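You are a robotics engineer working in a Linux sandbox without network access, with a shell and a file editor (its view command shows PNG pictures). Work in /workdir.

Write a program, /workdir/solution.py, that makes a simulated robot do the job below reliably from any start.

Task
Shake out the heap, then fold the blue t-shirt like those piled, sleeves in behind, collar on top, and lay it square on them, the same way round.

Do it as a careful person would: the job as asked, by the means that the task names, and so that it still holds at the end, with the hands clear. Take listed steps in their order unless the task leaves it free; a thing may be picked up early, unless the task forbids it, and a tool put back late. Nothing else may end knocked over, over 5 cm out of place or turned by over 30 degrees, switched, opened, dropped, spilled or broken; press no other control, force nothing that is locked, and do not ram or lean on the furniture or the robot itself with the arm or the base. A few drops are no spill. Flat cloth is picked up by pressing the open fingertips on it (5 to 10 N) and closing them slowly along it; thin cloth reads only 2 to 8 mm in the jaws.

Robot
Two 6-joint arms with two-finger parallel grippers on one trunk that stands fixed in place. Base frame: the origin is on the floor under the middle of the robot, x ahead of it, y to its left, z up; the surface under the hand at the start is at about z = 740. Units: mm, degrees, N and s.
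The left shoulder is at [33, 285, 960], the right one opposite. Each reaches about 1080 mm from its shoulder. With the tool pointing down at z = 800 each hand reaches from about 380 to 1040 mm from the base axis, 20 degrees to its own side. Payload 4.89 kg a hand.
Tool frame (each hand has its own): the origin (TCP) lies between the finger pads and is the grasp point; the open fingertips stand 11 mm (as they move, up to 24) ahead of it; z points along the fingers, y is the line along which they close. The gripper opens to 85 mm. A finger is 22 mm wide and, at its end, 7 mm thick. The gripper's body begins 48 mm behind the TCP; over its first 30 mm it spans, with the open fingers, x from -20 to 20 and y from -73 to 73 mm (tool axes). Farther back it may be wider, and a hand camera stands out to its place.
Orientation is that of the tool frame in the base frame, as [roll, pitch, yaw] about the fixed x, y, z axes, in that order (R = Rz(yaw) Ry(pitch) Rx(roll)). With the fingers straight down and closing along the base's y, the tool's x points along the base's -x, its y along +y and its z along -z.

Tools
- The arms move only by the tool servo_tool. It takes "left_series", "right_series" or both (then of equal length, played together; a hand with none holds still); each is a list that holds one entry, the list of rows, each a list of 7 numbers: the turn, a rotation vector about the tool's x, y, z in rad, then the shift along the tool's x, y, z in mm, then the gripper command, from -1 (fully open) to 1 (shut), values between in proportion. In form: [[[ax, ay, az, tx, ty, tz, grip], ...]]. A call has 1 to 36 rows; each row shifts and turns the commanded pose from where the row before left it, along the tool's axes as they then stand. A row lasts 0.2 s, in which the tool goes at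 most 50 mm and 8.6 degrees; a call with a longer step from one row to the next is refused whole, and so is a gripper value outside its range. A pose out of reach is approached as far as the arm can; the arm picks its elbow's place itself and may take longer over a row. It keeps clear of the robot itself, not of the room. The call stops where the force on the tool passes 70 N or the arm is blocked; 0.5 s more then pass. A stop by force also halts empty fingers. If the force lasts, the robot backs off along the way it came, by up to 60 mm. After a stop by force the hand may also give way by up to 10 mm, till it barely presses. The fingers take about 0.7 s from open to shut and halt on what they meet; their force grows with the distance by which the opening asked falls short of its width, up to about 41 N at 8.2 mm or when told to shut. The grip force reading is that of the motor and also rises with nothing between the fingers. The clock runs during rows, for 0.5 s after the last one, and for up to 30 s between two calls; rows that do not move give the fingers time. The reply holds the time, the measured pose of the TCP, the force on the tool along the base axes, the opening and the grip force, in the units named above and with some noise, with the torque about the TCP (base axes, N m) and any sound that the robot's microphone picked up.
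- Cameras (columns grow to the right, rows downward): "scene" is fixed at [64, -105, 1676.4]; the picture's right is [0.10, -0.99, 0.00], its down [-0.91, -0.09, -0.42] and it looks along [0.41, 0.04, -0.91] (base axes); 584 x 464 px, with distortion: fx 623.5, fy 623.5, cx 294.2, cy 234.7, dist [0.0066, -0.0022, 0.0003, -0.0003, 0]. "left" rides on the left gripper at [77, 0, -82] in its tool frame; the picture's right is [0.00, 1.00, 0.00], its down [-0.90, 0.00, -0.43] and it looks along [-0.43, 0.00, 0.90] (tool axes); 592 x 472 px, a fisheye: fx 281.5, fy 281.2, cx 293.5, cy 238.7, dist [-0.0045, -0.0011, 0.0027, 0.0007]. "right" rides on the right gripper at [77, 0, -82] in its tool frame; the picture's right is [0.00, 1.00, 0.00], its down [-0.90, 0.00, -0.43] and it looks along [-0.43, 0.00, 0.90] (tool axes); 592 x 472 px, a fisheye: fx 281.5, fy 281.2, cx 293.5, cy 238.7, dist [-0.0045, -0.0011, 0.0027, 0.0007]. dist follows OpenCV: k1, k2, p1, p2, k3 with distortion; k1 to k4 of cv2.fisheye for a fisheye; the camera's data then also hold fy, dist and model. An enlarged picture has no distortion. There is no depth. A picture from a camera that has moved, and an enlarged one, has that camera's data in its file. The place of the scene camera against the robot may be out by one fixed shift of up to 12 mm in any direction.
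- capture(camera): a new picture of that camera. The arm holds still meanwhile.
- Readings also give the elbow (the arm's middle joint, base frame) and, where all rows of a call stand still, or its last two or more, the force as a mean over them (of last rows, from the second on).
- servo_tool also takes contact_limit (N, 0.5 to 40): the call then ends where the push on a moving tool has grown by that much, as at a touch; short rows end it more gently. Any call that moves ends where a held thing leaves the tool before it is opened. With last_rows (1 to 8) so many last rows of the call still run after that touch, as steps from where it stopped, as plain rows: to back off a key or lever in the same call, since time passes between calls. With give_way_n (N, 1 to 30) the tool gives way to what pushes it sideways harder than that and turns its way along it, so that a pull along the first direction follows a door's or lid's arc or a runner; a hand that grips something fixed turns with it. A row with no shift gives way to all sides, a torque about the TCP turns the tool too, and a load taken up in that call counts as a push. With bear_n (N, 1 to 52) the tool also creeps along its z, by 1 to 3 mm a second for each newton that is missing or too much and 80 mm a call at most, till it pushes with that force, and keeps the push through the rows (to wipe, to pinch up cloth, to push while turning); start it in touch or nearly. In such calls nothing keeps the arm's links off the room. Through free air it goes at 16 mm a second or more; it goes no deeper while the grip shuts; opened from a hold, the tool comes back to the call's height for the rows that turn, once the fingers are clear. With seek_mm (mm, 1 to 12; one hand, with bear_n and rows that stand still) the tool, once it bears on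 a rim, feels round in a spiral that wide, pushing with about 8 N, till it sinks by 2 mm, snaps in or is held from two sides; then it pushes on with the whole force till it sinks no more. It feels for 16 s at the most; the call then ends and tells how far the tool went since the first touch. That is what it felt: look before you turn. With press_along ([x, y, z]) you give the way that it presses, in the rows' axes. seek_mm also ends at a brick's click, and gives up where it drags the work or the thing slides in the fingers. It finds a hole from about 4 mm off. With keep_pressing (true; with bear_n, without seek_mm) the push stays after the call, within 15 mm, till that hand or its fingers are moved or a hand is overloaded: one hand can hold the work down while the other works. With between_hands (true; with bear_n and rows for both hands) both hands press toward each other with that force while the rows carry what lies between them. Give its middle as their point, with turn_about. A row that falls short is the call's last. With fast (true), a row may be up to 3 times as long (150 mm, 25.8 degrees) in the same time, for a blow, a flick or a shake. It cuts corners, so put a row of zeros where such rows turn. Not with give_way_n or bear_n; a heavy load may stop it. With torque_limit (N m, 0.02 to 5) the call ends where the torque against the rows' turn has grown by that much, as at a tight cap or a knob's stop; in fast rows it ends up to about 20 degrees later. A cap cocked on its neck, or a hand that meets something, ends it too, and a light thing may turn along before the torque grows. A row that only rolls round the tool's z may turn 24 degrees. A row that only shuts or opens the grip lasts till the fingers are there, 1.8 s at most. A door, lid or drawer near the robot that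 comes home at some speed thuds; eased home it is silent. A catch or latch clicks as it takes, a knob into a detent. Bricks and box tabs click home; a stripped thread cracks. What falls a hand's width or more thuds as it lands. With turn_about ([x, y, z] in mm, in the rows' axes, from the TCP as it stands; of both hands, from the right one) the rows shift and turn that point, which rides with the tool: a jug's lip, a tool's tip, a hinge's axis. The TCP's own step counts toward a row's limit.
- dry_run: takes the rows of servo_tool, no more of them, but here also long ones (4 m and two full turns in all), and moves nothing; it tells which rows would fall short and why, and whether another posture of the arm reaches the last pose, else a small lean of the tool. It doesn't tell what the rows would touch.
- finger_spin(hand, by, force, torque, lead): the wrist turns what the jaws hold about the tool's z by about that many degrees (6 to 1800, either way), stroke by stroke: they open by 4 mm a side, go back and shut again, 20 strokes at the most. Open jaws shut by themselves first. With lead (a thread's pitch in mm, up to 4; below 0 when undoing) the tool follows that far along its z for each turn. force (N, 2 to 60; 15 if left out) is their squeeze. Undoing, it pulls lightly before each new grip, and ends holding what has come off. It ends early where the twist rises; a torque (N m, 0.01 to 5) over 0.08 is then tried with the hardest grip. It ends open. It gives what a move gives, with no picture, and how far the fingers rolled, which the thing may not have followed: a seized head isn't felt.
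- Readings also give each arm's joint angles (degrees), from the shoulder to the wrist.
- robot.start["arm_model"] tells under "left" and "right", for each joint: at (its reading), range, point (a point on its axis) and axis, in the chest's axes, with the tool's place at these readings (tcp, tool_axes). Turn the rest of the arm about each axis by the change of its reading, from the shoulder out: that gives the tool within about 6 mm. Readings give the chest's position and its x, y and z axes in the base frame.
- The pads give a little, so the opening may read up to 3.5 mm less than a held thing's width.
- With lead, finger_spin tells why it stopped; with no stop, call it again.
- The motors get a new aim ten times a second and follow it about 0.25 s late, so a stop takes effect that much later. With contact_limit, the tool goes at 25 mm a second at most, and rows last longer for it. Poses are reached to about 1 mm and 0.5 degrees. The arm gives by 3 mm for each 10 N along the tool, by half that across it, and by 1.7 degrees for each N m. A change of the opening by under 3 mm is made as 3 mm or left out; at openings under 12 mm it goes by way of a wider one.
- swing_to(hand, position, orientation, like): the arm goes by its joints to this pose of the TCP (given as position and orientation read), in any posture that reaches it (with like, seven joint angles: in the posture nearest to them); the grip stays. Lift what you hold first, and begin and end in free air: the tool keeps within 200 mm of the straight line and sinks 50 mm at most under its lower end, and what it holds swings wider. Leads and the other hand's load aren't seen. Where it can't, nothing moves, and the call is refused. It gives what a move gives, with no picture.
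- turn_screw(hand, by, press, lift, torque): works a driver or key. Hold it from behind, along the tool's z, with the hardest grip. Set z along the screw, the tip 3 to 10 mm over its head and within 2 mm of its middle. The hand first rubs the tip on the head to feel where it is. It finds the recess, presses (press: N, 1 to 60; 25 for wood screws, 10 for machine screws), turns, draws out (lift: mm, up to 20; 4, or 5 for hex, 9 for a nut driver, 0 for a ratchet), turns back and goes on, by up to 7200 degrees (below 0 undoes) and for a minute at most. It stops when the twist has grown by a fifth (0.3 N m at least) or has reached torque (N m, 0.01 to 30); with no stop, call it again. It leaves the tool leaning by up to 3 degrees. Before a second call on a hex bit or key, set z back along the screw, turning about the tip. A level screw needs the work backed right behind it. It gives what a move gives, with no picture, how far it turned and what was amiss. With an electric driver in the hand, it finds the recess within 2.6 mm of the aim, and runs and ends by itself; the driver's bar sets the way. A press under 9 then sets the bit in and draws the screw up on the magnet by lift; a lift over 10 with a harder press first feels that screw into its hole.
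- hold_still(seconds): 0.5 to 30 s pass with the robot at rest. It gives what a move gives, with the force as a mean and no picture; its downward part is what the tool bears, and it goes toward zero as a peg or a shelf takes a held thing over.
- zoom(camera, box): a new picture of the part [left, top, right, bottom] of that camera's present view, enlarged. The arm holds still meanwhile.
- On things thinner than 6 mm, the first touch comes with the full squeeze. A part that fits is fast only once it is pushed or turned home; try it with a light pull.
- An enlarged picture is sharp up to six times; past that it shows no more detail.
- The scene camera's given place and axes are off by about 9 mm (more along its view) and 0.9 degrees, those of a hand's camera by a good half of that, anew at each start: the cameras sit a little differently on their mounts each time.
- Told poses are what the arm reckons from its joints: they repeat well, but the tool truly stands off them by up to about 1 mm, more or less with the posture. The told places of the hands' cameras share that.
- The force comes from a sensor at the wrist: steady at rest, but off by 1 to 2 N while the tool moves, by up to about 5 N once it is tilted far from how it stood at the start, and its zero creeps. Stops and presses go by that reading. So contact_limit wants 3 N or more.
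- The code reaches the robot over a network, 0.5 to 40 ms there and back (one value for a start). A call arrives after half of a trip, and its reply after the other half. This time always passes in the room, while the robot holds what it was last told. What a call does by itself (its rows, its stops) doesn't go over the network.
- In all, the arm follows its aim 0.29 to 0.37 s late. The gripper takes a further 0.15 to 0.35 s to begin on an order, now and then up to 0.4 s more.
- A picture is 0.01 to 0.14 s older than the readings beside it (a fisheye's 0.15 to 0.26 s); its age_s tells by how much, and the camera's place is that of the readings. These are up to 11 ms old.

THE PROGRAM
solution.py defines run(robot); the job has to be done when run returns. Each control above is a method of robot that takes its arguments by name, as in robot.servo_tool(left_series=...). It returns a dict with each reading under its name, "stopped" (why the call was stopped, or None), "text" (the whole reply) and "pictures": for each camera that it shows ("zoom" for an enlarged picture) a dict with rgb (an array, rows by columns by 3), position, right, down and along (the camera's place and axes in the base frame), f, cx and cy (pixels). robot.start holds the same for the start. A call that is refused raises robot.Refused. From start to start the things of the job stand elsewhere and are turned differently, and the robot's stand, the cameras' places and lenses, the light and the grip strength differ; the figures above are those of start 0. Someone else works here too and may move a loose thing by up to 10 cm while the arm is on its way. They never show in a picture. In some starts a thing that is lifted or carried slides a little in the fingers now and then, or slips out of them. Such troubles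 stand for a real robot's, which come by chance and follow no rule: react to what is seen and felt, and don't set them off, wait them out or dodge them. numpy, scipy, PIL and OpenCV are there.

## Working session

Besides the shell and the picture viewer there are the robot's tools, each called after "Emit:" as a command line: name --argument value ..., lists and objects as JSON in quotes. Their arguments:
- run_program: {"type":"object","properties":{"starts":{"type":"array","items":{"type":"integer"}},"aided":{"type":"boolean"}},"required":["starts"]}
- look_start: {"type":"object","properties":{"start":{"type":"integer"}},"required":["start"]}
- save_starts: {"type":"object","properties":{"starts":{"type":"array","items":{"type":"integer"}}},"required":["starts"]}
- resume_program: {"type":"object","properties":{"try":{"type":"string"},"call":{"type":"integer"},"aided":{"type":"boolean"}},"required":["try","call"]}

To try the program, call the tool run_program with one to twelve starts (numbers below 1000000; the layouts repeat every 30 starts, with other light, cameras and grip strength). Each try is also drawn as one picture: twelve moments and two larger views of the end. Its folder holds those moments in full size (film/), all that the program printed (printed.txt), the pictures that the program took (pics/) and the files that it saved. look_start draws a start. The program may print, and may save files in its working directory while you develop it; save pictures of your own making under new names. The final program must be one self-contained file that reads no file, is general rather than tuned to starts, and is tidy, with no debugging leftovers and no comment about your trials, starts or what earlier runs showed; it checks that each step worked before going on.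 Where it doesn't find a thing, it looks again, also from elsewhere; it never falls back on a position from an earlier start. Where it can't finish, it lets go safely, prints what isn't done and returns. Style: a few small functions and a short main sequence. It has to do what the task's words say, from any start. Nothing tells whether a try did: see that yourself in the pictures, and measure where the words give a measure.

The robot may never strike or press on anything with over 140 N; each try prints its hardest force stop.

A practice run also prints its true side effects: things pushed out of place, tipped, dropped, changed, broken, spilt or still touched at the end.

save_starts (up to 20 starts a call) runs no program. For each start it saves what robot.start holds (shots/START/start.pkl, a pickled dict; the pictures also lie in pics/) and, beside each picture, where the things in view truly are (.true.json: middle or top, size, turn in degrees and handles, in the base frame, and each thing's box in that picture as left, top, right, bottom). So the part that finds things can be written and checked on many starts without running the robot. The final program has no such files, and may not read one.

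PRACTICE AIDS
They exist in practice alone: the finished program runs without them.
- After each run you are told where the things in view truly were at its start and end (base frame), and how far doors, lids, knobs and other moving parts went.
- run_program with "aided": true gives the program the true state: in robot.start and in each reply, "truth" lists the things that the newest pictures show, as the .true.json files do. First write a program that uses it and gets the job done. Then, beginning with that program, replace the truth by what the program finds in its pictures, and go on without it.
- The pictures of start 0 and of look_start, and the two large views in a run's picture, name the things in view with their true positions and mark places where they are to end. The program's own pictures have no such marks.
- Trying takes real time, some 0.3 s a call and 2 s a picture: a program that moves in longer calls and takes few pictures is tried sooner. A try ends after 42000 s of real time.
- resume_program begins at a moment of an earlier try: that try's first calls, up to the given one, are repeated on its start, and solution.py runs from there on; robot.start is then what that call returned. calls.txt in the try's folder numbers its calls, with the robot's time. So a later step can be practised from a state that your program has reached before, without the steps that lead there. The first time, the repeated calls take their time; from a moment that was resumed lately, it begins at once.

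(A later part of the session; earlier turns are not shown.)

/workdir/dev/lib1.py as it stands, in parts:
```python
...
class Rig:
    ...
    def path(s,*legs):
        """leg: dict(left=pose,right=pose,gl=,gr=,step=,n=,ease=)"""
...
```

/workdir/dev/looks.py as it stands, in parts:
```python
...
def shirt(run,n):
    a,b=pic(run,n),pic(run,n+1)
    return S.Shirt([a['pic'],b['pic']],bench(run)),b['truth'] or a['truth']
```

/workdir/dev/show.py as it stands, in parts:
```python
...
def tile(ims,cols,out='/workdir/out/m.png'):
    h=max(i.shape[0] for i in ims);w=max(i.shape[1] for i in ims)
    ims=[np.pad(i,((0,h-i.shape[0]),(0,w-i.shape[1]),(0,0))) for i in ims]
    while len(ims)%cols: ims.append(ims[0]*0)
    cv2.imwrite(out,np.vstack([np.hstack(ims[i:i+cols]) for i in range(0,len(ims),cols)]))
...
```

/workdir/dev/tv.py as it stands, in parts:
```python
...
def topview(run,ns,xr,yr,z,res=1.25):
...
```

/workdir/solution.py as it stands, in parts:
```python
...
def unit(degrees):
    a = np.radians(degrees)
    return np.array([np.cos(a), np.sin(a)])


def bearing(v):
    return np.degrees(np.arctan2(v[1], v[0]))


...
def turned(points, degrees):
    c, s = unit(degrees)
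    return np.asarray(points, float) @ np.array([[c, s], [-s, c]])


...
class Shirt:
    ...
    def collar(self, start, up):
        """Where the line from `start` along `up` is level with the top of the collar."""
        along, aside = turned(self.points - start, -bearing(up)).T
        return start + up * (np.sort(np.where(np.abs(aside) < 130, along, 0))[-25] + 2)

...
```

```bash
cd /workdir; cat dev/p4_do.py
```

```text
# ---------------------------------------------------------------- handling

def look_poses(bench):
    """Both cameras look down on the free part of the table, each from its own end."""
    middle = (max(bench.near, 330) + bench.far) / 2 - 40
    y = bench.pile.left + 170
    return {LEFT: pose(LEFT, (min(middle, 780), bench.left - 210), TABLE + 340, -90),
            RIGHT: pose(RIGHT, (min(middle, farthest(RIGHT, y, 790)), y), TABLE + 340, 90),
            "grip": dict.fromkeys(HANDS, OPEN)}


def high_poses(x):
    """Both cameras look over the whole table."""
    return {h: pose(h, (x, 260 * SIDE[h]), TABLE + 460, 0) for h in HANDS} | {"grip": dict.fromkeys(HANDS, OPEN)}


def above(hand, xy, yaw):
    """The pose that puts this hand's camera over xy."""
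    return {hand: pose(hand, xy + CAMERA * unit(yaw), TABLE + 360, yaw)}


def calibrate(arms, hand, xy):
    """Find how the camera sits on its mount: its error changes sign when the hand makes half a turn."""
    middles = []
    for yaw in (90 * SIDE[hand], -90 * SIDE[hand]):
        arms.go(above(hand, xy, yaw))
        mask = largest(blue_parts(plan([arms.picture(hand)], TABLE + 30)) & (np.linalg.norm(GRID - xy, axis=2) < 250))
        middles.append(GRID[mask].mean(0) if mask.any() else np.full(2, np.nan))
    error = (middles[0] - middles[1]) / 2
    note("mount", hand, error)  #DBG
    if np.linalg.norm(error) < 11:
        arms.mount[hand] += arms.tool(hand)[1].inv().apply([*error, 0])


def aside(bench):
    """The right hand out of the left one's way."""
    return {RIGHT: pose(RIGHT, (max(bench.pile.centre[0], 600), bench.pile.centre[1] - 80), TABLE + 380, 0)}


def survey(arms, x):
    """Find table, pile and shirt from high up, and calibrate the cameras on them."""
    arms.go(high_poses(x))
    pics = arms.pictures()
    bench = Bench(pics)
    arms.corner = np.array([bench.far, bench.left])
    heap = Shirt(pics, bench, TABLE + 55).points.mean(0)
    arms.go(aside(bench))
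    calibrate(arms, LEFT, heap)
    arms.go({LEFT: look_poses(bench)[LEFT]})
    calibrate(arms, RIGHT, bench.pile.centre)
    bench.pile = Pile(arms.picture(RIGHT), bench.pile.centre)
    arms.go(look_poses(bench))
    return bench


def let_go(arms, hands, slide, *after, rise=4):
    """Open a little, slide off the cloth, which brushes its edge flat, and rise."""
    ends = {h: (p[:2] + slide, p[2] + rise, p[3]) for h in hands for p in [arms.pose[h]]}
    arms.go({"grip": dict.fromkeys(hands, 30.0)}, dict(arms.poses(ends), step=25),
            arms.poses({h: (xy - slide / 3, z + 80, yaw) for h, (xy, z, yaw) in ends.items()}), *after)


def touch_height(p, opening):
    """How far above a surface this pose stands when its lowest fingertip touches."""
    x, y = np.abs(attitude(p).as_matrix()[2, :2])
    return 11 * x + opening / 2 * y - tips_back(opening)


def tips_back(opening):
    """How far the fingertips have drawn back at this opening."""
    return max(opening - 12, 0) ** 2 / 410


def press(arms, aims, force):
    """Feel for the surface under each aim; gives the poses that push on it with this force."""
    rest = {h: arms.force(h)[2] for h in aims}
    aims = {h: p - [0, 0, GIVE * 6, 0, 0, 0] for h, p in aims.items()}
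    for _ in range(10):
        arms.go(aims, {}, {})
        push = {h: arms.force(h)[2] - rest[h] for h in aims}
        note("press", *[f"{h} {aims[h][2]:.1f} {push[h]:.1f}" for h in aims])  #DBG
        aims = {h: p - [0, 0, GIVE * (force - push[h]), 0, 0, 0] for h, p in aims.items()}
        if all(2.5 < f < 2 * force for f in push.values()):
            break
    return aims


def pinch(arms, spots, z=TABLE + 2, bite=BITE, inward=None, ledge=0.0, least=THIN, meanwhile=()):
    """Press the open fingertips on the cloth at each hand's (xy, yaw) and close them along it.

    The fingertip on the side of `inward` stays where it is, so that the cloth there is not dragged;
    the other one runs `ledge` lower, so that it takes up the edge of the lowest layer too.
    A hand that holds no more than `least` tries again with a wider bite."""
    spots = {h: (xy, level_yaw(h, xy, yaw)) for h, (xy, yaw) in spots.items()}

    def over(height):
        return arms.poses({h: (xy, z + height, yaw) for h, (xy, yaw) in spots.items()}, level=height < 60)

    def closing(p, opening):
        jaws = unit(p[3] + 90)
        jaws *= 0.65 if inward is None else np.sign(jaws @ inward)
        heel = ledge / (max(opening, 30) + 7)
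        return np.r_[jaws * (bite - opening) / 2, -tips_back(opening) - heel * opening / 2, 0, jaws * np.degrees(heel)]

    for bite, height, force in ((bite, 100, 8), (min(bite + 14, 84), 30, 10), (min(bite + 24, 84), 30, 10)):
        arms.go(dict(over(height), grip=dict.fromkeys(spots, bite), **dict(meanwhile)), dict(over(14), step=70), {})
        aims = {h: p + closing(p, bite) + [0, 0, touch_height(p, 0), 0, 0, 0] for h, p in over(0).items()}
        pressed = {h: p - closing(p, bite) for h, p in press(arms, aims, force).items()}
        arms.go(*[{h: p + closing(p, opening) for h, p in pressed.items()} | {"grip": dict.fromkeys(spots, opening)}
                  for opening in (*np.linspace(bite, 13, int(bite / 6)), 0.0)], {})
        spots = {h: spot for h, spot in spots.items() if not arms.holds(h, least)}
        if not spots:
            return
    raise Trouble("the pinch took too little cloth")


def pinch_pair(arms, points, inward=None):
    """Pinch with both hands so that both ridges run along the line between them."""
    line = (bearing(points[LEFT] - points[RIGHT]) + 90) % 360 - 90
    at_edge = points[LEFT][1] > arms.corner[1] - 100 and abs(line - 90) > 25
    pinch(arms, {LEFT: (points[LEFT], -90 if at_edge else line - 180), RIGHT: (points[RIGHT], line)}, inward=inward)
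    return Hold(arms, {LEFT: -180, RIGHT: 0})


class Hold:
    """Both hands on the cloth: the line between them is carried about as one."""

    def __init__(self, arms, yaw=None):
        left, right = arms.pose[LEFT], arms.pose[RIGHT]
        self.centre, self.z = (left + right)[:2] / 2, (left + right)[2] / 2
        self.span, self.angle = np.linalg.norm((left - right)[:2]), (bearing(left - right) + 90) % 360 - 90
        self.arms, self.yaw = arms, yaw or {h: arms.pose[h][3] - self.angle for h in HANDS}

    def to(self, centre=None, z=None, step=90, **changes):
        """A leg to a new place."""
        vars(self).update(changes)
        self.centre = self.centre if centre is None else np.asarray(centre, float)
        self.z = self.z if z is None else z
        half = unit(self.angle) * self.span / 2
        places = {h: (self.centre + SIDE[h] * half, self.z, self.angle + self.yaw[h]) for h in HANDS}
        return dict(self.arms.poses(places), step=step)

    def go(self, *legs):
        self.arms.go(*legs)
        if not all(self.arms.holds(h) for h in HANDS):
            raise Trouble("the cloth slipped from the fingers")

    def lift(self, centre, z, angle=90):
        start, turn = np.r_[self.centre, self.z + 50], angle - self.angle
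        legs = [self.to(z=self.z + 50)]
        for share in (0.33, 0.67, 1):
            place = start + (np.r_[centre, z] - start) * [share, share, min(1, 1.25 * share)]
            legs.append(self.to(place[:2], place[2], angle=angle - turn * (1 - share)))
        return legs

    def pull(self):
        return (self.arms.force(RIGHT) - self.arms.force(LEFT))[:2] @ unit(self.angle) / 2

    def stretch(self, most):
        """Draw the hands apart until the cloth between them is taut."""
        slack = self.pull()
        while self.span < most and self.pull() - slack < TAUT:
            step = 35 if self.pull() - slack < 0.6 else 15
            self.go(self.to(self.centre - unit(self.angle) * step / 2, span=self.span + step))
            note("stretch", self.span, self.pull(), slack)  #DBG

    def shake(self):
        z = self.z
        return [self.to(z=z + rise, step=130) for rise in (110, 0, 110, 0)]


def berth(bench, span):
    """The y of a hold's middle and its span, so that it fits between the pile and the table's end."""
    first, last = bench.pile.left + 55, bench.left - 20
    span = min(span, last - first)
    return first + np.clip((last - first - span - 45) * 0.6, 0, 30) + span / 2, span


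def trail(arms, bench, way):
    """Shake what the left hand holds and draw it out over the table, to the far left (way 1) or back (-1)."""
    if way > 0:
        start = max(bench.near + 170, 450), bench.pile.left + 170
        end = min(bench.far - 110, 930), bench.left - 120
    else:
        start = min(bench.far - 130, farthest(LEFT, bench.left - 120, 815)), bench.left - 120
        end = max(bench.near + 55, 380), bench.pile.left + 70
    start, end, held = np.r_[start, TABLE + 800], np.r_[end, TABLE + 18], arms.pose[LEFT]
    course = bearing(way * (end - start))
    yaw = course - 180 * (abs(held[3] - course) > 90)

    def through(a, b, shares, yaws):
        return [arms.poses({LEFT: (p[:2], p[2], np.interp(s, (0, 1), yaws))}) for s in shares for p in [a + (b - a) * s]]

    rise = through(held[:3] + [0, 0, 60], start, (0, 0.35, 0.7, 1), (held[3], yaw))
    shake = [{LEFT: rise[-1][LEFT] - [0, 0, drop, 0, 0, 0], "step": 130} for drop in (260, 0, 260, 0, 0, 0)]
    arms.go(*rise, *shake)
    if not arms.holds(LEFT):
        raise Trouble("the cloth slipped from the fingers")
    arms.go(*through(start, end, (0.3, 0.6, 0.9, 1), (yaw, yaw)))
    let_go(arms, [LEFT], 15 * way * unit(course), {LEFT: look_poses(bench)[LEFT]} if way < 0 else {}, look_poses(bench))


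def shake_heap(arms, bench, shirt):
    """Take the top of the heap in the left hand and shake it out."""
    xy = shirt.middle()
    yaw = heading(LEFT, xy)
    for height in (84, 50):
        arms.go({LEFT: pose(LEFT, xy, TABLE + height + 100, yaw), "grip": {LEFT: 58.0}} | aside(bench),
                {LEFT: pose(LEFT, xy, TABLE + height, yaw), "step": 50}, {"grip": {LEFT: 0.0}})
        if arms.holds(LEFT):
            break
    else:
        pinch(arms, {LEFT: (xy, yaw)}, TABLE + 10)
    trail(arms, bench, 1)


def shake_by_tip(arms, bench, shirt, way):
    """Take the tip that lies farthest along `way` in the left hand and shake the shirt out by it."""
    xy = shirt.tip(LEFT, lambda p: p @ way)
    yaw = -90 if xy[1] > bench.left - 100 else (bearing(xy - shirt.points.mean(0)) + 120) % 180 - 120
    note("tip", xy, yaw)  #DBG
    pinch(arms, {LEFT: (xy, yaw)}, meanwhile=aside(bench))
    trail(arms, bench, -1)


def spread(arms, bench, hold, start, end, slant):
    """Lift what both hands hold, stretch and shake it, and lay it flat moving from x = start to x = end.

    The left hand keeps `slant` farther out than the right."""
    way, angle = np.sign(end - start), bearing([slant, 650])
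    y, hold.span = berth(bench, hold.span - (30 if way > 0 else 0))
    hold.go(*hold.lift((min(start, farthest(RIGHT, bench.pile.left + 170, 930)), y), TABLE + DROP, angle))
    hold.stretch(780)
    taut, middle = hold.span, hold.centre
    y, span = berth(bench, taut * unit(angle)[1])
    slope = min(DROP, abs(end - start) / 1.06 + 16)
    hold.go(hold.to(middle + 45 * unit(angle), span=taut - 90), *hold.shake(), hold.to(middle, span=taut),
            *hold.shake()[:2], hold.to((start, y), span=span / unit(angle)[1], step=45), hold.to(),
            hold.to(z=TABLE + slope, step=45), hold.to((end - way * 45, y), TABLE + 58, step=65),
            hold.to((end, y), TABLE + 16, step=35))
    let_go(arms, HANDS, np.array([22 * way, 0]), look_poses(bench))


def spread_by_ends(arms, bench, shirt, ways):
    """Spread the shirt by the tips that lie farthest along each hand's way; they end at the far edge."""
    ends = {h: shirt.tip(h, lambda p: p @ ways[h]) for h in HANDS}
    note("ends", ends)  #DBG
    right = min(bench.far - 112, farthest(RIGHT, bench.pile.left + 60, 965))
    left = min(bench.far - 112, farthest(LEFT, bench.left - 30, 1000), right + 130)
    end = (left + right) / 2
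    spread(arms, bench, pinch_pair(arms, ends), max(end - DROP - 50, 320 + left - end), end, left - right)


def reachable(bench, points):
    return all(p is not None and bench.workable(p) and radius(h, p) < 1005 for h, p in points.items())


def spread_by_side(arms, bench, points, slant=0, inward=None):
    """Spread the shirt by a shoulder and the hem, so that this side ends folded at the near edge."""
    note("side", points, slant)  #DBG
    end = max(bench.near + 48 + slant / 2, 350 - slant / 4)
    start = min(bench.far - 55 - slant / 2, farthest(RIGHT, bench.pile.left + 85, 990) + slant / 2, end + DROP + 30)
    spread(arms, bench, pinch_pair(arms, points, inward), start, end, slant)


def fold_far_side(arms, bench, flank, crease):
    """Turn the far side of the face-down shirt over onto its back."""
    yaw = bearing(crease[0] - crease[1])
    out, yaws = unit(yaw - 90), {LEFT: yaw - 180, RIGHT: yaw}
    points = {LEFT: flank.sleeve(), RIGHT: flank.hem_corner()}
    note("far side", points)  #DBG
    pinch(arms, {h: (points[h], yaws[h]) for h in HANDS}, inward=-out)
    start = {h: arms.pose[h] for h in HANDS}
    flap = {h: (p[:2] - crease[0]) @ out - WIDTH + ROLL for h, p in start.items()}
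    arms.go(*[dict(arms.poses({h: (p[:2] - out * share * 2 * flap[h], TABLE + 15 + rise * flap[h],
                                   p[3] + share * (yaws[h] - p[3])) for h, p in start.items()}), step=40)
              for share, rise in ((0.03, 0.1), (0.25, 0.48), (0.5, 0.8), (0.8, 0.42), (1, 0))])
    let_go(arms, HANDS, -55 * out, look_poses(bench), rise=-2)


def fold_in_half(arms, bench, strip):
    """Draw the strip within reach by its hem and turn its lower half over onto the upper."""
    up, side = strip.up, strip.widths[1] / 2 - 30
    points = {h: strip.shirt.last_cloth(strip.place(-SIDE[h] * side, strip.length - 80), -up, 17) for h in HANDS}
    note("half", points)  #DBG
    pinch(arms, {h: (p, bearing(up) - 90) for h, p in points.items()}, TABLE + 3, 46, up, ledge=2.5, least=3.4)
    hold, collar = Hold(arms), strip.collar
    held = (collar - hold.centre) @ up
    hang = held - LENGTH - ROLL
    limit = ARM_BASE[RIGHT][1] + np.sqrt(max(880 ** 2 - (collar[0] - side - ARM_BASE[RIGHT][0]) ** 2, 0))
    collar = collar - up * max(collar[1] - max(min(limit, 320), bench.pile.left + LENGTH + 45), 0)
    hold.go(hold.to(z=hold.z + 45, span=hold.span + 6, step=45),
            hold.to(collar - up * (LENGTH + 150), TABLE + hang, step=70), hold.to(collar - up * LENGTH, step=70), {})
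    note("collar due", collar, "held", held, "hang", hang)  #DBG
    collar = Shirt(arms.pictures(), bench).collar(collar - up * 200, up)
    note("collar seen", collar)  #DBG
    end = collar - up * (LENGTH - hang - 4)
    hold.go(hold.to(end - up * (hang - 50), TABLE + hang - 45, step=45), hold.to(end - up * 40, TABLE + 65, step=45),
            hold.to(end, TABLE + 18, step=30))
    clear = {RIGHT: pose(RIGHT, end + across(up) * side - up * 190, TABLE + 200, 20)}
    let_go(arms, HANDS, 55 * up, clear, look_poses(bench), rise=-5)


def close_look(arms, bench, xy):
    """Measure the packet at xy and the pile, each from straight above."""
    arms.go(above(RIGHT, bench.pile.centre, -90), above(LEFT, xy, -90))
    bench.pile = Pile(arms.picture(RIGHT), bench.pile.centre)
    return Strip(Shirt([arms.picture(LEFT)], bench, TABLE + 10), boxed=True)


def pinch_packet(arms, packet):
    """Pinch the shoulders of the face-down packet together with the hem that lies on them."""
    hem = 2 * packet.length + ROLL - HEM[1]
    inner, side = np.clip(hem + 16, 70, 92), packet.widths[0] / 2 - 24
    bite = min(inner - 6, 80)
    points = {h: packet.place(-SIDE[h] * side, inner - bite / 2) for h in HANDS}
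    note("pins", points, "hem", hem, "inner", inner, "bite", bite)  #DBG
    arms.go({LEFT: pose(LEFT, points[LEFT] + [40, 40], TABLE + 250, -20)})
    pinch(arms, {h: (p, bearing(packet.up) - 90) for h, p in points.items()}, TABLE + 7, bite, -packet.up, 7.0, 6.0)
    snap(arms, "pinched", HANDS)  #DBG
    return Hold(arms)


def lay_on_pile(arms, bench, packet):
    """Lift the packet by its collar end and draw it face up over the pile's near edge onto the pile."""
    pile, hold = bench.pile, pinch_packet(arms, packet)
    note("pile", pile.centre, pile.angle, pile.length, pile.width)  #DBG
    up, (down, leftward) = unit(pile.angle), turned(packet.collar - hold.centre, -bearing(packet.up))
    angle = pile.angle + 90 - np.degrees(np.arcsin(unit(hold.angle) @ packet.up))
    fold, hang = pile.centre - up * packet.length / 2 + across(up) * leftward, packet.length - down
    start = fold - up * np.clip(fold[0] - hold.span / 2 * up[1] - 215, 30, 70)
    end, z = fold + up * (hang + 4), pile.top + hang
    hold.go(hold.to(z=hold.z + 40, step=40, span=hold.span + 4), hold.to(hold.centre - packet.up * 170, z - 15, step=70),
            *hold.lift(start, z + 45, angle)[1:], hold.to(), hold.to())
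    hold.go(hold.to(z=z - 18, step=24), hold.to(fold + up * 10, z - 24, step=28),
            hold.to(end - up * 65, pile.top + 66, step=45), hold.to(end, pile.top + 34, step=19),
            hold.to(z=pile.top + 24))
    snap(arms, "landed", HANDS)  #DBG
    ends = arms.poses({h: (within(h, p[:2] + 56 * up, 1036), pile.top + 16, p[3]) for h, p in arms.pose.items()})
    arms.go({"grip": dict.fromkeys(HANDS, 30.0)},
            dict({h: p + [0, 0, touch_height(p, 30), 0, 0, 0] for h, p in ends.items()}, step=20))
    snap(arms, "swept", HANDS)  #DBG
    arms.go(arms.poses({h: (p[:2], pile.top + 110, p[3]) for h, p in arms.pose.items()}),
            hold.to(end - up * 60, pile.top + 220) | {"grip": dict.fromkeys(HANDS, OPEN)},
            {LEFT: look_poses(bench)[LEFT]}, above(RIGHT, pile.centre, -90))


def take_off_pile(arms, bench, shift):
    """Pinch the shirt that lies on the pile, `shift` from its middle, and draw it out over the table."""
    xy = np.maximum(bench.pile.centre + turned(shift, bench.pile.angle), [510, -np.inf])
    arms.go({RIGHT: pose(RIGHT, (max(xy[0] - 100, 480), xy[1] - 330), TABLE + 380, 0)})
    pinch(arms, {LEFT: (xy, heading(LEFT, xy))}, bench.pile.top + 4)
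    trail(arms, bench, 1)


def put_down(arms, bench):
    """After trouble: lay down whatever is still held, over the free part of the table, and go back to look."""
    held = [h for h in HANDS if arms.holds(h) and arms.pose[h][2] > TABLE + 40]
    free = [h for h in HANDS if h not in held]
    if free:
        arms.go({"grip": dict.fromkeys(free, 40.0)},
                arms.poses({h: (p[:2], max(p[2], TABLE + 150), p[3]) for h in free for p in [arms.pose[h]]}))
    if held == [LEFT]:
        arms.go(aside(bench))
        return trail(arms, bench, 1)
    if held:
        y = bench.pile.left + 130
        apart = np.linalg.norm((arms.pose[LEFT] - arms.pose[RIGHT])[:2]) if LEFT in held else np.inf
        ys = {RIGHT: y, LEFT: min(y + apart, bench.left - 100)}
        x = max(bench.near + 150, 450)
        arms.go(arms.poses({h: ((x, ys[h]), TABLE + 480, -90 * SIDE[h]) for h in HANDS}),
                arms.poses({h: ((min(x + 330, 880), ys[h]), TABLE + 20, -90 * SIDE[h]) for h in held}))
        return let_go(arms, held, np.array([15, 0]), look_poses(bench))
    arms.go(look_poses(bench))
```

```bash
cd /workdir; cat dev/p5_main.py; cat dev/mk.sh; cat dev/debug.py
```

```text
# ---------------------------------------------------------------- choosing the next step

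def finish(arms, bench, shirt):
    """Lay the packet on the pile and see whether it lies square there; None if it is not neat enough to go there."""
    packet, step = close_look(arms, bench, shirt.points.mean(0)), None
    tell_strip(packet); note("neat", packet.neat(LENGTH - 3))  #DBG
    if packet.neat(LENGTH - 3):
        lay_on_pile(arms, bench, packet)
        snap(arms, "end", ("scene",))  #DBG
        pics = arms.pictures()
        step = "pile" if bench.pile.is_topped(pics[1]) and not loose_shirt(pics, bench, bench.pile.top) else "astray"
        for p in (above(RIGHT, bench.pile.centre, 90), {RIGHT: pose(RIGHT, bench.pile.centre + [90, -200], TABLE + 170, 90)}):  #DBG
            arms.go(p); snap(arms, "turned", (RIGHT,))  #DBG
    arms.go(look_poses(bench))
    return step


def fold_strip(arms, bench, shirt):
    """Fold the strip in half if it is neat, else let its far side fall open again; None if it is no strip."""
    strip = Strip(shirt)
    tell_strip(strip); note("neat", strip.neat(HEM[1] + 8))  #DBG
    if strip.neat(HEM[1] + 8):
        fold_in_half(arms, bench, strip)
        return "half"
    if strip.length > 600:
        spread_by_side(arms, bench, {h: shirt.tip(h, lambda p: p @ [-1, SIDE[h]]) for h in HANDS})
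        return "near side"


def fold_side(arms, bench, flank, last):
    """The step for a shirt that lies flat with its collar to the left; None if it is out of reach."""
    face_up = flank.lettering > 200
    if last == "near side" and not face_up and flank.sleeve() is not None:
        crease = flank.crease()
        if crease is not None and reachable(bench, {RIGHT: flank.hem_corner()}):
            fold_far_side(arms, bench, flank, crease)
            return "far side"
    shoulder, hem = (WIDTH / 2 - 3, WIDTH / 2 - 12) if face_up else (176, 140)
    points = {LEFT: flank.shoulder(shoulder), RIGHT: flank.hem(hem)}
    if reachable(bench, points):
        spread_by_side(arms, bench, points, 0, -flank.out)
        return "near side" if face_up else "side"


def spread_by_flank(arms, bench, shirt, done):
    """The step for a shirt of which a shoulder can be made out; None if there is none."""
    flanks = [f for f in tell(shirt) if f.score > 0.69]
    if flanks and flanks[0].up @ unit(105) < 0:
        shake_by_tip(arms, bench, shirt, -flanks[0].up - [0.3, 0])
        return "tip"
    flanks = [f for f in flanks if f.up @ unit(105) > 0]
    for f in flanks:
        if f.side == -1 and f.square() and f.up[1] > 0.85 and (step := fold_side(arms, bench, f, done[-1])):
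            return step
    choices = [({LEFT: f.shoulder(160), RIGHT: f.hem_corner()}, 54) for f in flanks]
    for points, slant in choices + [(shirt.free_side() if done[-1] == "ends" else None, 0)]:
        if points and reachable(bench, points):
            spread_by_side(arms, bench, points, slant)
            return "side"


def open_out(arms, bench, shirt, done):
    """The step for a shirt in no known shape: it is shaken out by its tips."""
    (axis, extent), last = shirt.axis(), done[-1]
    if last == "tip" and (extent > 520 or done[-2:] == ["tip"] * 2):
        spread_by_ends(arms, bench, shirt, {LEFT: axis, RIGHT: -axis})
        return "ends"
    if last in ("ends", "side") and extent > 620 and done[-3:] != ["ends"] * 3 and done[-4:] != ["side"] * 4:
        way = 1 if last == "ends" else -1
        spread_by_ends(arms, bench, shirt, {LEFT: unit(90 + 24 * way), RIGHT: unit(-90 + 25 * way)})
        return "ends"
    shake_by_tip(arms, bench, shirt, axis if last == "tip" else -axis)
    return "tip"


def begin(arms, bench, pics, done):
    """Shake the shirt out from wherever it lies; it is looked for from high up too."""
    heap = loose_shirt(pics, bench, TABLE + 55)
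    if not heap:
        arms.go(high_poses(VIEWS[len(done) % 3]))
        heap = loose_shirt(arms.pictures(), bench, TABLE + 55)
    if heap:
        shake_heap(arms, bench, heap)
    elif "half" in done:
        take_off_pile(arms, bench, ((-60, 70), (40, 70), (-60, 0))[len(done) % 3])
    else:
        raise Trouble("the shirt is not in view")
    return "heap"


def advance(arms, bench, done):
    """Look at the shirt and do what its state calls for. Gives the name of that step."""
    pics, last = arms.pictures(), done[-1]
    shirt = loose_shirt(pics, bench)
    note("=== look", done, *(("extent", shirt.axis()[1], "area", len(shirt.points) * 4) if shirt else ()))  #DBG
    if not shirt or shirt.axis()[1] < 360 or last in ("survey", "astray", "trouble"):
        return begin(arms, bench, pics, done)
    if last == "half":
        return finish(arms, bench, shirt) or begin(arms, bench, pics, done)
    return (last == "far side" and fold_strip(arms, bench, shirt)
            or done[-4:] != ["side"] * 4 and spread_by_flank(arms, bench, shirt, done)
            or open_out(arms, bench, shirt, done))


def recover(arms, bench):
    for _ in range(3):
        try:
            return put_down(arms, bench)
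        except Trouble as why:
            print("While letting go:", why)
            note("TROUBLE2", why)  #DBG


def run(robot):
    robot, t0 = Logged(robot), time.time()  #DBG
    arms, bench, done, troubles = Arms(robot), None, ["survey"], 0
    for steps_left in range(STEPS, 0, -1):
        if done[-1] == "pile" or troubles == 5 or done[-1] == "astray" and steps_left < 9:
            break
        if time.time() - t0 > LIMIT + (3500 if done[-1] in ("near side", "far side", "half") else 0) or done[-1] == "astray" and not REDO:  #DBG
            snap(arms, "timeout", HANDS); break  #DBG
        try:
            bench = bench or survey(arms, VIEWS[troubles % 3])
            note(bench.near, bench.far, bench.left, bench.pile.centre, bench.pile.angle, bench.pile.left)  #DBG
            done.append(advance(arms, bench, done))
            troubles = 0
        except Trouble as why:
            print("Looking again:", why)
            note("TROUBLE", why); snap(arms, "trouble", ("scene",))  #DBG
            troubles += 1
            if bench:
                done += ["trouble"] * (troubles > 1)
                recover(arms, bench)
    note("finished", done, time.time() - t0)  #DBG
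    print("Steps:", ", ".join(done))
    print({"pile": "The shirt lies folded on the pile.",
           "astray": "Not done: the shirt is folded, but it does not lie square on the pile."}
          .get(done[-1], "Not done: the shirt is not folded and laid on the pile."))
# dev build: mk.sh [extra file]; final build: mk.sh final
cd /workdir/dev
if [ "$1" = final ]; then cat p1_arms.py p2_see.py p3_shirt.py p4_do.py p5_main.py | grep -v '#DBG' > ../solution.py
else cat p1_arms.py p2_see.py p3_shirt.py p4_do.py p5_main.py debug.py $1 > ../solution.py; fi


import pickle, time
np.set_printoptions(precision=1, suppress=True, linewidth=200)
def note(*a):
    with open('log.txt', 'a') as f: print(*[round(float(x), 2) if isinstance(x, (float, np.floating)) else x for x in a], file=f)
def snap(arms, tag, cams=('scene', 'right')):
    note('snap', tag)
    for c in cams: arms.picture(c)
class Logged:
    def __init__(s, robot):
        s.r, s.start, s.Refused, s.n, s.t = robot, robot.start, robot.Refused, 0, robot.start.get('time', 0); s.t0 = time.time()
    def servo_tool(s, **k):
        t = time.time(); r = s.r.servo_tool(**k); s.n += 1
        n = len(next(v for a, v in k.items() if 'series' in a)[0])
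        note(f"#{s.n} rows {n}{' bear' if 'bear_n' in k else ''} t={r['time']:.1f} (+{r['time']-s.t:.1f}) real {time.time()-t:.0f}",
             *[f"|{h[0]} {np.round(r[h+'_position']).astype(int)} F{np.array(r[h+'_force'])} w{r[h+'_grip_width']:.1f}" for h in HANDS if h+'_series' in k], r['stopped'] or '')
        if True: open('texts.txt', 'a').write(f"#{s.n}\n{r['text']}\n")
        s.t = r['time']; return r
    def keep(s, r, c):
        s.n += 1; tr = [t for t in r.get('truth') or [] if 'works' in t['name']]
        if type(s.r).__name__ != 'Mock':
            pickle.dump(dict(pic=r['pictures'][c], truth=tr[0] if tr else None, time=r.get('time')), open(f'c{s.n:03d}_{c}.pkl', 'wb'))
        note(f'#{s.n} cap {c}', *([np.array(tr[0]['own_corners']).astype(int).tolist(), tr[0]['neck'], tr[0]['lies_open']] if tr and c == 'right' else []))
        return r
    def capture(s, camera): return s.keep(s.r.capture(camera=camera), camera)
    def zoom(s, **k): return s.keep(s.r.zoom(**k), 'zoom')
    def __getattr__(s, k): return getattr(s.r, k)
def tell(shirt):
    fl = shirt.flanks()
    for f in fl: note('flank', f.side, 'score', f.score, 'share', f.match.share, f.match.origin, f.match.angle, 'corner', f.corner and f.corner.share, f.square(), 'letters', f.lettering)
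    return fl
def tell_strip(s):
    note('strip', s.collar, bearing(s.up), 'len', s.length, 'w', s.widths, 'bulge', s.bulge, 'skew', s.skew, 'letters', len(s.shirt.lettering) * 4)
LIMIT, REDO = 7500, False
```

```bash
cd /workdir; cat dev/looks.py; cat dev/st.py; cat dev/t13.py; for s in 61 69 74 86; do echo == $s; grep -n -A22 "^half" runs/030_start$s/log.txt | cut -c1-220 | grep -v press; grep -E "^strip|^neat|^pins|^topped|^slope|^pile" runs/030_start$s/log.txt; done
```

```text
# all saved looks (left+right picture pairs from the look poses) with bench and truth
import sys,re,glob,pickle; sys.path[:0]=['/workdir','/workdir/dev']
import solution as S, numpy as np
def pic(run,n): return pickle.load(open(glob.glob(f'/workdir/runs/{run}/c{int(n):03d}_*.pkl')[0],'rb'))
_b={}
def bench(run):
    if run not in _b:
        try: _b[run]=S.Bench([pic(run,2)['pic'],pic(run,3)['pic']])
        except Exception: _b[run]=pickle.load(open(f'/workdir/dev/cache/bench{int(run.split("start")[1])%30}.pkl','rb'))
    return _b[run]
def looks(pat):
    for d in sorted(glob.glob(f'/workdir/runs/{pat}')):
        run=d.split('/')[-1]; L=open(d+'/log.txt').read().split('\n')
        for i,l in enumerate(L):
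            m=re.match(r'#(\d+) cap left',l)
            if m and 'cap right' in L[i+1] and L[i+2].startswith('==='):
                t=re.findall(r"'(\w+)'",L[i+2]); yield run,int(m[1]),t[-1] if t else 'start'
def shirt(run,n):
    a,b=pic(run,n),pic(run,n+1)
    return S.Shirt([a['pic'],b['pic']],bench(run)),b['truth'] or a['truth']
# all looks of tries as rows of top views: st.py res run_start[:from:to] ...
import sys,re; sys.path.insert(0,'/workdir/dev')
from show import *
from tv import topview
res=float(sys.argv[1]); rows=[]
for arg in sys.argv[2:]:
    run,*r=arg.split(':'); L=open(f'/workdir/runs/{run}/log.txt').read().split('\n')
    near,far,left=map(float,[l for l in L if re.match(r'\d',l)][0].split()[:3]); row=[]
    looks=[]
    for i,l in enumerate(L):
        m=re.match(r'#(\d+) cap left',l)
        if m and 'cap right' in L[i+1] and (L[i+2].startswith('===') or L[i-1].startswith('snap')):
            t=re.findall(r"'(\w+)'",L[i+2]) if L[i+2].startswith('===') else [L[i-1][5:]]
            looks.append((int(m[1]),t[-1] if t else 'start'))
    for n,t in looks[slice(*map(int,r)) if r else slice(1,None)]:
        im=topview(run,[n,n+1],(int(far)-700,int(far)+20),(int(left)-880,int(left)+20),745,res)
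        cv2.putText(im,f'{run[-2:]} {t}',(45,20),0,0.55,(0,0,255),2); row.append(im)
    rows.append(row)
n=max(map(len,rows)); n=min(n,int(1900/rows[0][0].shape[1])); ims=[]
for r in rows: ims+=r+[r[0]*0]*(-len(r)%n)
tile(ims,n)
# decisions of the present code on old looks
import sys,os,time,re; sys.path[:0]=['/workdir','/workdir/dev']; os.chdir('/tmp/w')
import solution as S, numpy as np, looks as L
S.note=lambda *a: a[0] in('crease','neat','strip') and print('      ',*[round(float(x),2) if isinstance(x,(float,np.floating)) else x for x in a])
def stub(name):
    def f(arms,bench,*a,**k):
        print('   ->',name,[ {h:np.round(p) for h,p in x.items()} if isinstance(x,dict) else (np.round(x,1) if isinstance(x,np.ndarray) else (x.middle(),len(x.points)*4) if isinstance(x,S.Shirt) else type(x).__name__) for x in a])
    return f
for n in 'shake_heap shake_by_tip spread_by_ends spread_by_side fold_far_side fold_in_half lay_on_pile take_off_pile'.split(): setattr(S,n,stub(n))
S.snap=lambda *a,**k:None
class A:
    def __init__(s,run,n): s.p={'left':L.pic(run,n)['pic'],'right':L.pic(run,n+1)['pic']}
    def picture(s,h): return s.p[h]
    def pictures(s): return list(s.p.values())
    def go(s,*a): pass
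for run,n,last in L.looks(sys.argv[1]):
    log=open(f'/workdir/runs/{run}/log.txt').read()
    done=eval(re.search(rf'#{n+1} cap right.*\n=== look (\[.*?\])',log)[1]); fin=eval(re.search(r'finished (\[.*?\])',log)[1])
    print(run,n,done[-1:],'   old:',fin[len(done):][:1])
    if done[:1]!=['survey']: done=['survey']+done
    if done[-1]=='half': continue
    try: print('   =',S.advance(A(run,n),L.bench(run),done))
    except S.Trouble as e: print('  TROUBLE',e)
== 61
132:half {'left': array([ 688.7, -112.6]), 'right': array([ 485.5, -108.5])}
133-#79 rows 10 t=159.9 (+2.7) real 25 |l [ 692 -114  781] F[-0.4  0.2 -0.6] w46.3 |r [ 483 -110  780] F[-0.1  1.2  0.6] w46.3 
134-#80 rows 3 t=161.2 (+1.3) real 50 |l [ 691 -114  764] F[-1.   2.   3.5] w46.8 |r [ 484 -109  764] F[-0.6  0.1  3.5] w46.3 
136-#81 rows 9 t=164.2 (+3.0) real 156 |l [691 -92 767] F[-0.6 -1.7  7.1] w7.2 |r [485 -87 767] F[ 0.5 -1.1 11.5] w6.7 
137-#82 rows 9 t=167.5 (+3.3) real 129 |l [ 696  -52 1027] F[-0.7  1.4 -0.5] w5.5 |r [ 482  -48 1027] F[ 0.7 -0.3 -0.6] w4.8 
138-collar due [600.  320.1] held 646.18 hang 268.18
139-#83 cap left
140-#84 cap right [[647, -5, 1014], [559, -39, 998], [680, 189, 746], [542, 191, 758]] [616.0, 310.0, 742.0] 0.31
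141-collar seen [600.2 326.2]
142-#85 rows 10 t=170.5 (+3.0) real 111 |l [703 224 783] F[-1.2 -0.6  0.5] w6.0 |r [491 227 781] F[0.8 0.1 1.1] w5.3 
143-#86 rows 13 t=174.7 (+4.2) real 97 |l [ 756  396 1104] F[-0.3  0.2  0.5] w85.2 |r [ 732   -2 1104] F[0.2 0.9 0. ] w85.2 
144-440.0 1152.0 606.0 [ 788.4 -361.4] 17.23 -173.39
145-#87 cap left
146-#88 cap right [[629, 253, 747], [566, 226, 749], [680, 196, 745], [542, 206, 753]] [618.0, 317.0, 742.0] 0.28
147-=== look ['survey', 'heap', 'tip', 'ends', 'side', 'side', 'near side', 'far side', 'half'] extent 441.56 area 103380
148-#89 rows 14 t=179.2 (+4.5) real 13 |l [ 599   66 1123] F[-0.9 -0.2 -0.8] w85.2 |r [ 790 -437 1125] F[0.9 0.6 0.5] w85.2 
149-#90 cap right [[629, 253, 747], [566, 226, 749], [680, 196, 745], [542, 206, 753]] [618.0, 317.0, 742.0] 0.28
150-#91 cap left
151-strip [615.8 330.6] 87.25 len 369.1 w [280.3 281.1] bulge 2.46 skew 2.2 letters 0
152-neat True
153-pins {'left': array([729.7, 280.4]), 'right': array([497.7, 291.6])} hem 67.19 inner 83.19 bite 77.19
154-#92 rows 4 t=181.9 (+2.7) real 7 |l [ 769  319 1016] F[ 0.1  1.3 -1. ] w85.2 
strip [607.1 558.4] 88.29 len 684.18 w [275.4 263.3] bulge 4.08 skew 2.87 letters 0
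neat True
strip [615.8 330.6] 87.25 len 369.1 w [280.3 281.1] bulge 2.46 skew 2.2 letters 0
neat True
pins {'left': array([729.7, 280.4]), 'right': array([497.7, 291.6])} hem 67.19 inner 83.19 bite 77.19
pile [ 788.8 -361.3] 17.4 358.08 282.25
topped over 0.0 print 797 721 [-5.4 -0.2] [ 0.6 -1.5]
slope 0.01
== 69
132:half {'left': array([616.9,  -8.1]), 'right': array([400.3,  -6.8])}
133-#79 rows 10 t=164.3 (+2.8) real 27 |l [619  -9 783] F[ 0.  -0.4  0.2] w45.9 |r [400  -6 780] F[ 0.5 -0.1  0.6] w45.9 
134-#80 rows 3 t=165.6 (+1.3) real 53 |l [619  -9 764] F[-1.2 -0.7  6. ] w46.4 |r [399  -8 764] F[0.9 0.5 4. ] w46.4 
136-#81 rows 9 t=168.8 (+3.2) real 156 |l [619  12 768] F[-2.1 -2.4 11.8] w4.1 |r [399  15 767] F[-0.6 -1.8 12.8] w3.5 
137-#82 rows 9 t=171.3 (+2.5) real 110 |l [ 622  -15 1025] F[ 0.  -0.6 -0.3] w3.5 |r [ 396  -16 1024] F[ 0.7  0.5 -0.6] w3.5 
138-collar due [509.  356.3] held 644.54 hang 266.54
139-#83 cap left
140-#84 cap right [[581, -4, 1028], [404, 20, 990], [576, 226, 751], [444, 220, 758]] [512.0, 349.0, 742.0] 0.32
141-collar seen [509.  361.9]
142-#85 rows 10 t=174.2 (+2.9) real 114 |l [623 260 783] F[-0.1 -1.   0.8] w3.5 |r [397 260 782] F[ 0.8 -1.4  1.3] w3.5 
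143-#86 rows 13 t=178.1 (+3.9) real 107 |l [ 663  491 1104] F[ 0.4 -0.2 -0.3] w85.3 |r [ 646  109 1104] F[ 0.   0.4 -0.4] w85.3 
144-350.0 1058.0 702.0 [ 649.  -204.2] 1.74 -60.73
145-#87 cap left
146-#88 cap right [[579, 304, 758], [400, 276, 750], [576, 239, 746], [440, 239, 749]] [512.0, 361.0, 742.0] 0.29
147-=== look ['survey', 'heap', 'tip', 'ends', 'side', 'side', 'near side', 'far side', 'half'] extent 438.91 area 104692
148-#89 rows 15 t=182.9 (+4.8) real 8 |l [ 509  114 1125] F[-0.3  0.  -0.2] w85.3 |r [ 650 -280 1124] F[ 0.7  0.3 -0.3] w85.3 
149-#90 cap right [[579, 304, 758], [400, 276, 750], [576, 239, 746], [440, 239, 749]] [512.0, 361.0, 742.0] 0.29
150-#91 cap left
151-strip [511.9 376.6] 90.5 len 370.24 w [278.4 284.8] bulge 3.94 skew 1.64 letters 0
152-neat True
153-pins {'left': array([627.4, 331.8]), 'right': array([397.1, 329.8])} hem 69.48 inner 85.48 bite 79.48
154-#92 rows 4 t=185.6 (+2.7) real 7 |l [ 667  372 1016] F[ 0.2 -0.1 -0.6] w85.3 
strip [509.4 660.1] 89.93 len 682.04 w [275.2 276.6] bulge 6.73 skew 1.35 letters 0
neat True
strip [511.9 376.6] 90.5 len 370.24 w [278.4 284.8] bulge 3.94 skew 1.64 letters 0
neat True
pins {'left': array([627.4, 331.8]), 'right': array([397.1, 329.8])} hem 69.48 inner 85.48 bite 79.48
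pile [ 648.8 -202.8] 1.55 351.96 276.49
topped over 0.0 print 760 727 [-6.  -0.3] [-0.5 -6.5]
slope -0.08
== 74
154:half {'left': array([704.7, 113.8]), 'right': array([486.8, 111.6])}
155-#91 rows 10 t=183.4 (+2.8) real 22 |l [706 113 782] F[ 0.1 -0.6  0. ] w46.3 |r [486 111 781] F[-0.6  0.3  0. ] w46.1 
156-#92 rows 3 t=184.7 (+1.3) real 42 |l [706 113 765] F[-0.1 -1.1  4.9] w46.8 |r [485 110 764] F[-1.7  0.7  2.1] w46.3 
158-#93 rows 3 t=185.9 (+1.2) real 45 |l [706 113 764] F[-2.1  0.7 11.4] w47.5 |r [486 111 763] F[-4.1  1.  10.5] w47.5 
160-#94 rows 9 t=188.3 (+2.4) real 101 |l [707 134 768] F[-1.5 -3.  14. ] w4.1 |r [486 131 767] F[-1.  -3.7 15.5] w7.7 
161-#95 rows 10 t=190.9 (+2.6) real 117 |l [ 709   90 1025] F[-0.5  0.1 -0.5] w4.1 |r [ 483   88 1025] F[-0.5  0.7 -0.1] w6.7 
162-collar due [589.2 458.2] held 645.72 hang 267.72
163-#96 cap left
164-#97 cap right [[665, 88, 1025], [538, 77, 1008], [644, 321, 757], [500, 313, 757]] [569.0, 453.0, 742.0] 0.31
165-collar seen [588.7 483. ]
166-#98 rows 10 t=193.9 (+3.0) real 136 |l [707 384 781] F[-0.7 -0.6  0.9] w4.1 |r [477 380 781] F[0.  0.4 0.3] w6.7 
167-#99 rows 13 t=198.6 (+4.7) real 100 |l [ 751  610 1103] F[ 0.  -0.2  0. ] w85.2 |r [ 536  210 1104] F[-0.7  0.7  0.3] w85.2 
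168-432.0 1150.0 820.0 [ 811.7 -103.8] -1.76 41.15
169-#100 cap left
170-#101 cap right [[656, 422, 749], [536, 432, 753], [645, 331, 752], [500, 327, 749]] [570.0, 461.0, 742.0] 0.28
171-=== look ['survey', 'heap', 'tip', 'ends', 'ends', 'side', 'side', 'near side', 'far side', 'half'] extent 428.22 area 98728
172-#102 rows 15 t=203.2 (+4.6) real 13 |l [ 577  214 1122] F[ 0.  -0.2  0. ] w85.2 |r [ 812 -179 1124] F[-0.7  0.4 -0.3] w85.2 
173-#103 cap right [[656, 422, 749], [536, 432, 753], [645, 331, 752], [500, 327, 749]] [570.0, 461.0, 742.0] 0.28
174-#104 cap left
175-strip [578.7 482.8] 91.0 len 369.04 w [297.6 292.5] bulge 2.48 skew 0.2 letters 0
176-neat True
strip [583.  781.3] 91.1 len 683.72 w [269.6 277.9] bulge 7.52 skew 3.73 letters 0
neat True
strip [578.7 482.8] 91.0 len 369.04 w [297.6 292.5] bulge 2.48 skew 0.2 letters 0
neat True
pins {'left': array([704.3, 440.4]), 'right': array([454.8, 436.1])} hem 67.09 inner 83.09 bite 77.09
pile [ 811.5 -105.3] -1.64 354.77 279.08
topped over 0.0 print 799 688 [-5.6  0.2] [-17.2 -23.9]
slope -0.02
== 86
154:half {'left': array([ 554.3, -272.4]), 'right': array([ 332.5, -262.9])}
155-#91 rows 10 t=183.9 (+2.9) real 24 |l [ 558 -272  780] F[-0.4 -0.8  0.4] w46.0 |r [ 339 -263  779] F[-1.7  1.5 -1.7] w46.3 
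156-#92 rows 3 t=185.2 (+1.3) real 46 |l [ 560 -274  766] F[ 1.  -0.8  4.5] w46.3 |r [ 338 -264  765] F[-2.7  1.   4.4] w46.8 
158-#93 rows 9 t=187.7 (+2.5) real 116 |l [ 560 -253  769] F[-1.  -3.2  9.5] w5.2 |r [ 339 -243  768] F[-1.4 -2.6 10.5] w6.8 
159-#94 rows 9 t=190.1 (+2.4) real 107 |l [ 563  -54 1023] F[-1.1 -0.1  0.7] w4.7 |r [ 334  -47 1025] F[ 0.6  0.2 -1.2] w4.7 
160-collar due [455.3 320. ] held 642.28 hang 264.28
161-#95 cap left
162-#96 cap right [[529, -61, 1011], [399, -31, 1002], [537, 202, 749], [396, 179, 762]] [461.0, 322.0, 742.0] 0.31
163-collar seen [455.7 340.5]
164-#97 rows 10 t=193.0 (+2.9) real 123 |l [570 232 783] F[-0.9 -0.8  1.4] w5.2 |r [340 241 783] F[ 1.  -0.8  1.2] w4.7 
165-#98 rows 13 t=197.0 (+4.0) real 116 |l [ 574  257 1104] F[-0.3  0.   0.8] w85.3 |r [ 574 -203 1103] F[ 0.1  0.4 -0.4] w84.8 
166-200.0 900.0 468.0 [ 426.2 -521.3] -3.29 -372.25
167-#99 cap left
168-#100 cap right [[536, 277, 750], [407, 256, 753], [537, 210, 746], [395, 198, 749]] [461.0, 328.0, 742.0] 0.28
169-=== look ['survey', 'heap', 'tip', 'ends', 'ends', 'side', 'side', 'near side', 'far side', 'half'] extent 423.7 area 101244
170-#101 rows 13 t=200.4 (+3.4) real 8 |l [ 452   79 1124] F[-0.2  0.   1. ] w85.3 |r [ 426 -598 1124] F[ 0.   1.3 -0.5] w84.8 
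171-#102 cap right [[536, 277, 750], [407, 256, 753], [537, 210, 746], [395, 198, 749]] [461.0, 328.0, 742.0] 0.28
172-#103 cap left
173-strip [470.3 341.5] 86.75 len 364.24 w [284.1 299.8] bulge 3.95 skew 1.15 letters 0
174-neat True
175-pins {'left': array([586. , 295.1]), 'right': array([350.2, 308.5])} hem 57.48 inner 73.48 bite 67.48
176-#104 rows 4 t=202.5 (+2.1) real 6 |l [ 626  335 1012] F[-0.7 -0.1  0.7] w85.3 
strip [456.8 397.5] 88.84 len 680.78 w [269.1 281.9] bulge 4.13 skew 4.52 letters 0
neat True
strip [470.3 341.5] 86.75 len 364.24 w [284.1 299.8] bulge 3.95 skew 1.15 letters 0
neat True
pins {'left': array([586. , 295.1]), 'right': array([350.2, 308.5])} hem 57.48 inner 73.48 bite 67.48
pile [ 428.7 -520.3] -3.34 352.66 277.41
topped over 0.0 print 783 698 [-6.  -0.2] [-7.3 -9.2]
slope 0.03
```

```bash
cd /workdir; cat > dev/t14.py <<'EOF'
# mid-fold looks: top view with the planned centre line and the measured one
import sys,re,os; sys.path[:0]=['/workdir','/workdir/dev']; os.chdir('/tmp/w')
import solution as S, numpy as np, looks as L, cv2, glob
from show import tile
from tv import topview
ims=[]
for d in sorted(sum([glob.glob('/workdir/runs/'+p) for p in sys.argv[1:]],[])):
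    run=d.split('/')[-1]
    if not os.path.exists(d+'/log.txt'): continue
    log=open(d+'/log.txt').read()
    m=re.search(r'strip \[(.*?)\] ([\d.]+) len.*\nneat True\nhalf(?:.*\n)*?collar due \[(.*?)\].*\n#(\d+) cap left',log)
    if not m: continue
    up=S.unit(float(m[2])); due=np.array(m[3].split(),float); n=int(m[4])
    sh,tr=L.shirt(run,n)
    col=sh.collar(due-up*200,up)
    along,aside=S.turned(sh.points-col,-S.bearing(up)).T
    out=[]
    for s in range(40,300,20):
        a=aside[np.abs(along+s)<4]
        out.append((s,round((a.max()+a.min())/2),round(a.max()-a.min())) if len(a) else None)
    print(run,'due',due,'seen',col,'truth neck',tr and tr['neck']); print('   ',out)
    im=topview(run,[n,n+1],(int(col[0])-230,int(col[0])+230),(int(col[1])-480,int(col[1])+60),745,1)
    ims.append(im)
tile(ims,4)
EOF
python dev/t14.py '030_*' '028_*'
```

```text
030_start61 due [600.  320.1] seen [600.  320.3] truth neck [616.0, 310.0, 742.0]
    [(40, -18, 274), (60, -17, 274), (80, -15, 274), (100, -15, 272), (120, -15, 270), (140, -14, 272), (160, -14, 270), (180, -14, 266), (200, -13, 266), (220, -13, 264), (240, -12, 262), (260, -13, 262), (280, -12, 264)]
030_start69 due [509.  356.3] seen [509.  357.9] truth neck [512.0, 349.0, 742.0]
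    [(40, -10, 258), (60, -7, 260), (80, -6, 262), (100, -7, 264), (120, -7, 264), (140, -7, 264), (160, -8, 262), (180, -7, 260), (200, -6, 262), (220, -6, 262), (240, -6, 262), (260, -7, 264), (280, -8, 266)]
030_start74 due [589.2 458.2] seen [588.7 485.1] truth neck [569.0, 453.0, 742.0]
    [(40, 23, 264), (60, 24, 268), (80, 23, 270), (100, 24, 270), (120, 23, 272), (140, 22, 270), (160, 23, 274), (180, 22, 272), (200, 27, 280), (220, 23, 276), (240, 20, 270), (260, 21, 274), (280, 19, 274)]
030_start86 due [455.3 320. ] seen [455.7 340.5] truth neck [461.0, 322.0, 742.0]
    [(40, -6, 266), (60, -6, 268), (80, -6, 268), (100, -6, 268), (120, -7, 268), (140, -7, 268), (160, -6, 268), (180, -6, 268), (200, -5, 266), (220, -5, 264), (240, -4, 266), (260, -6, 268), (280, -7, 274)]
```

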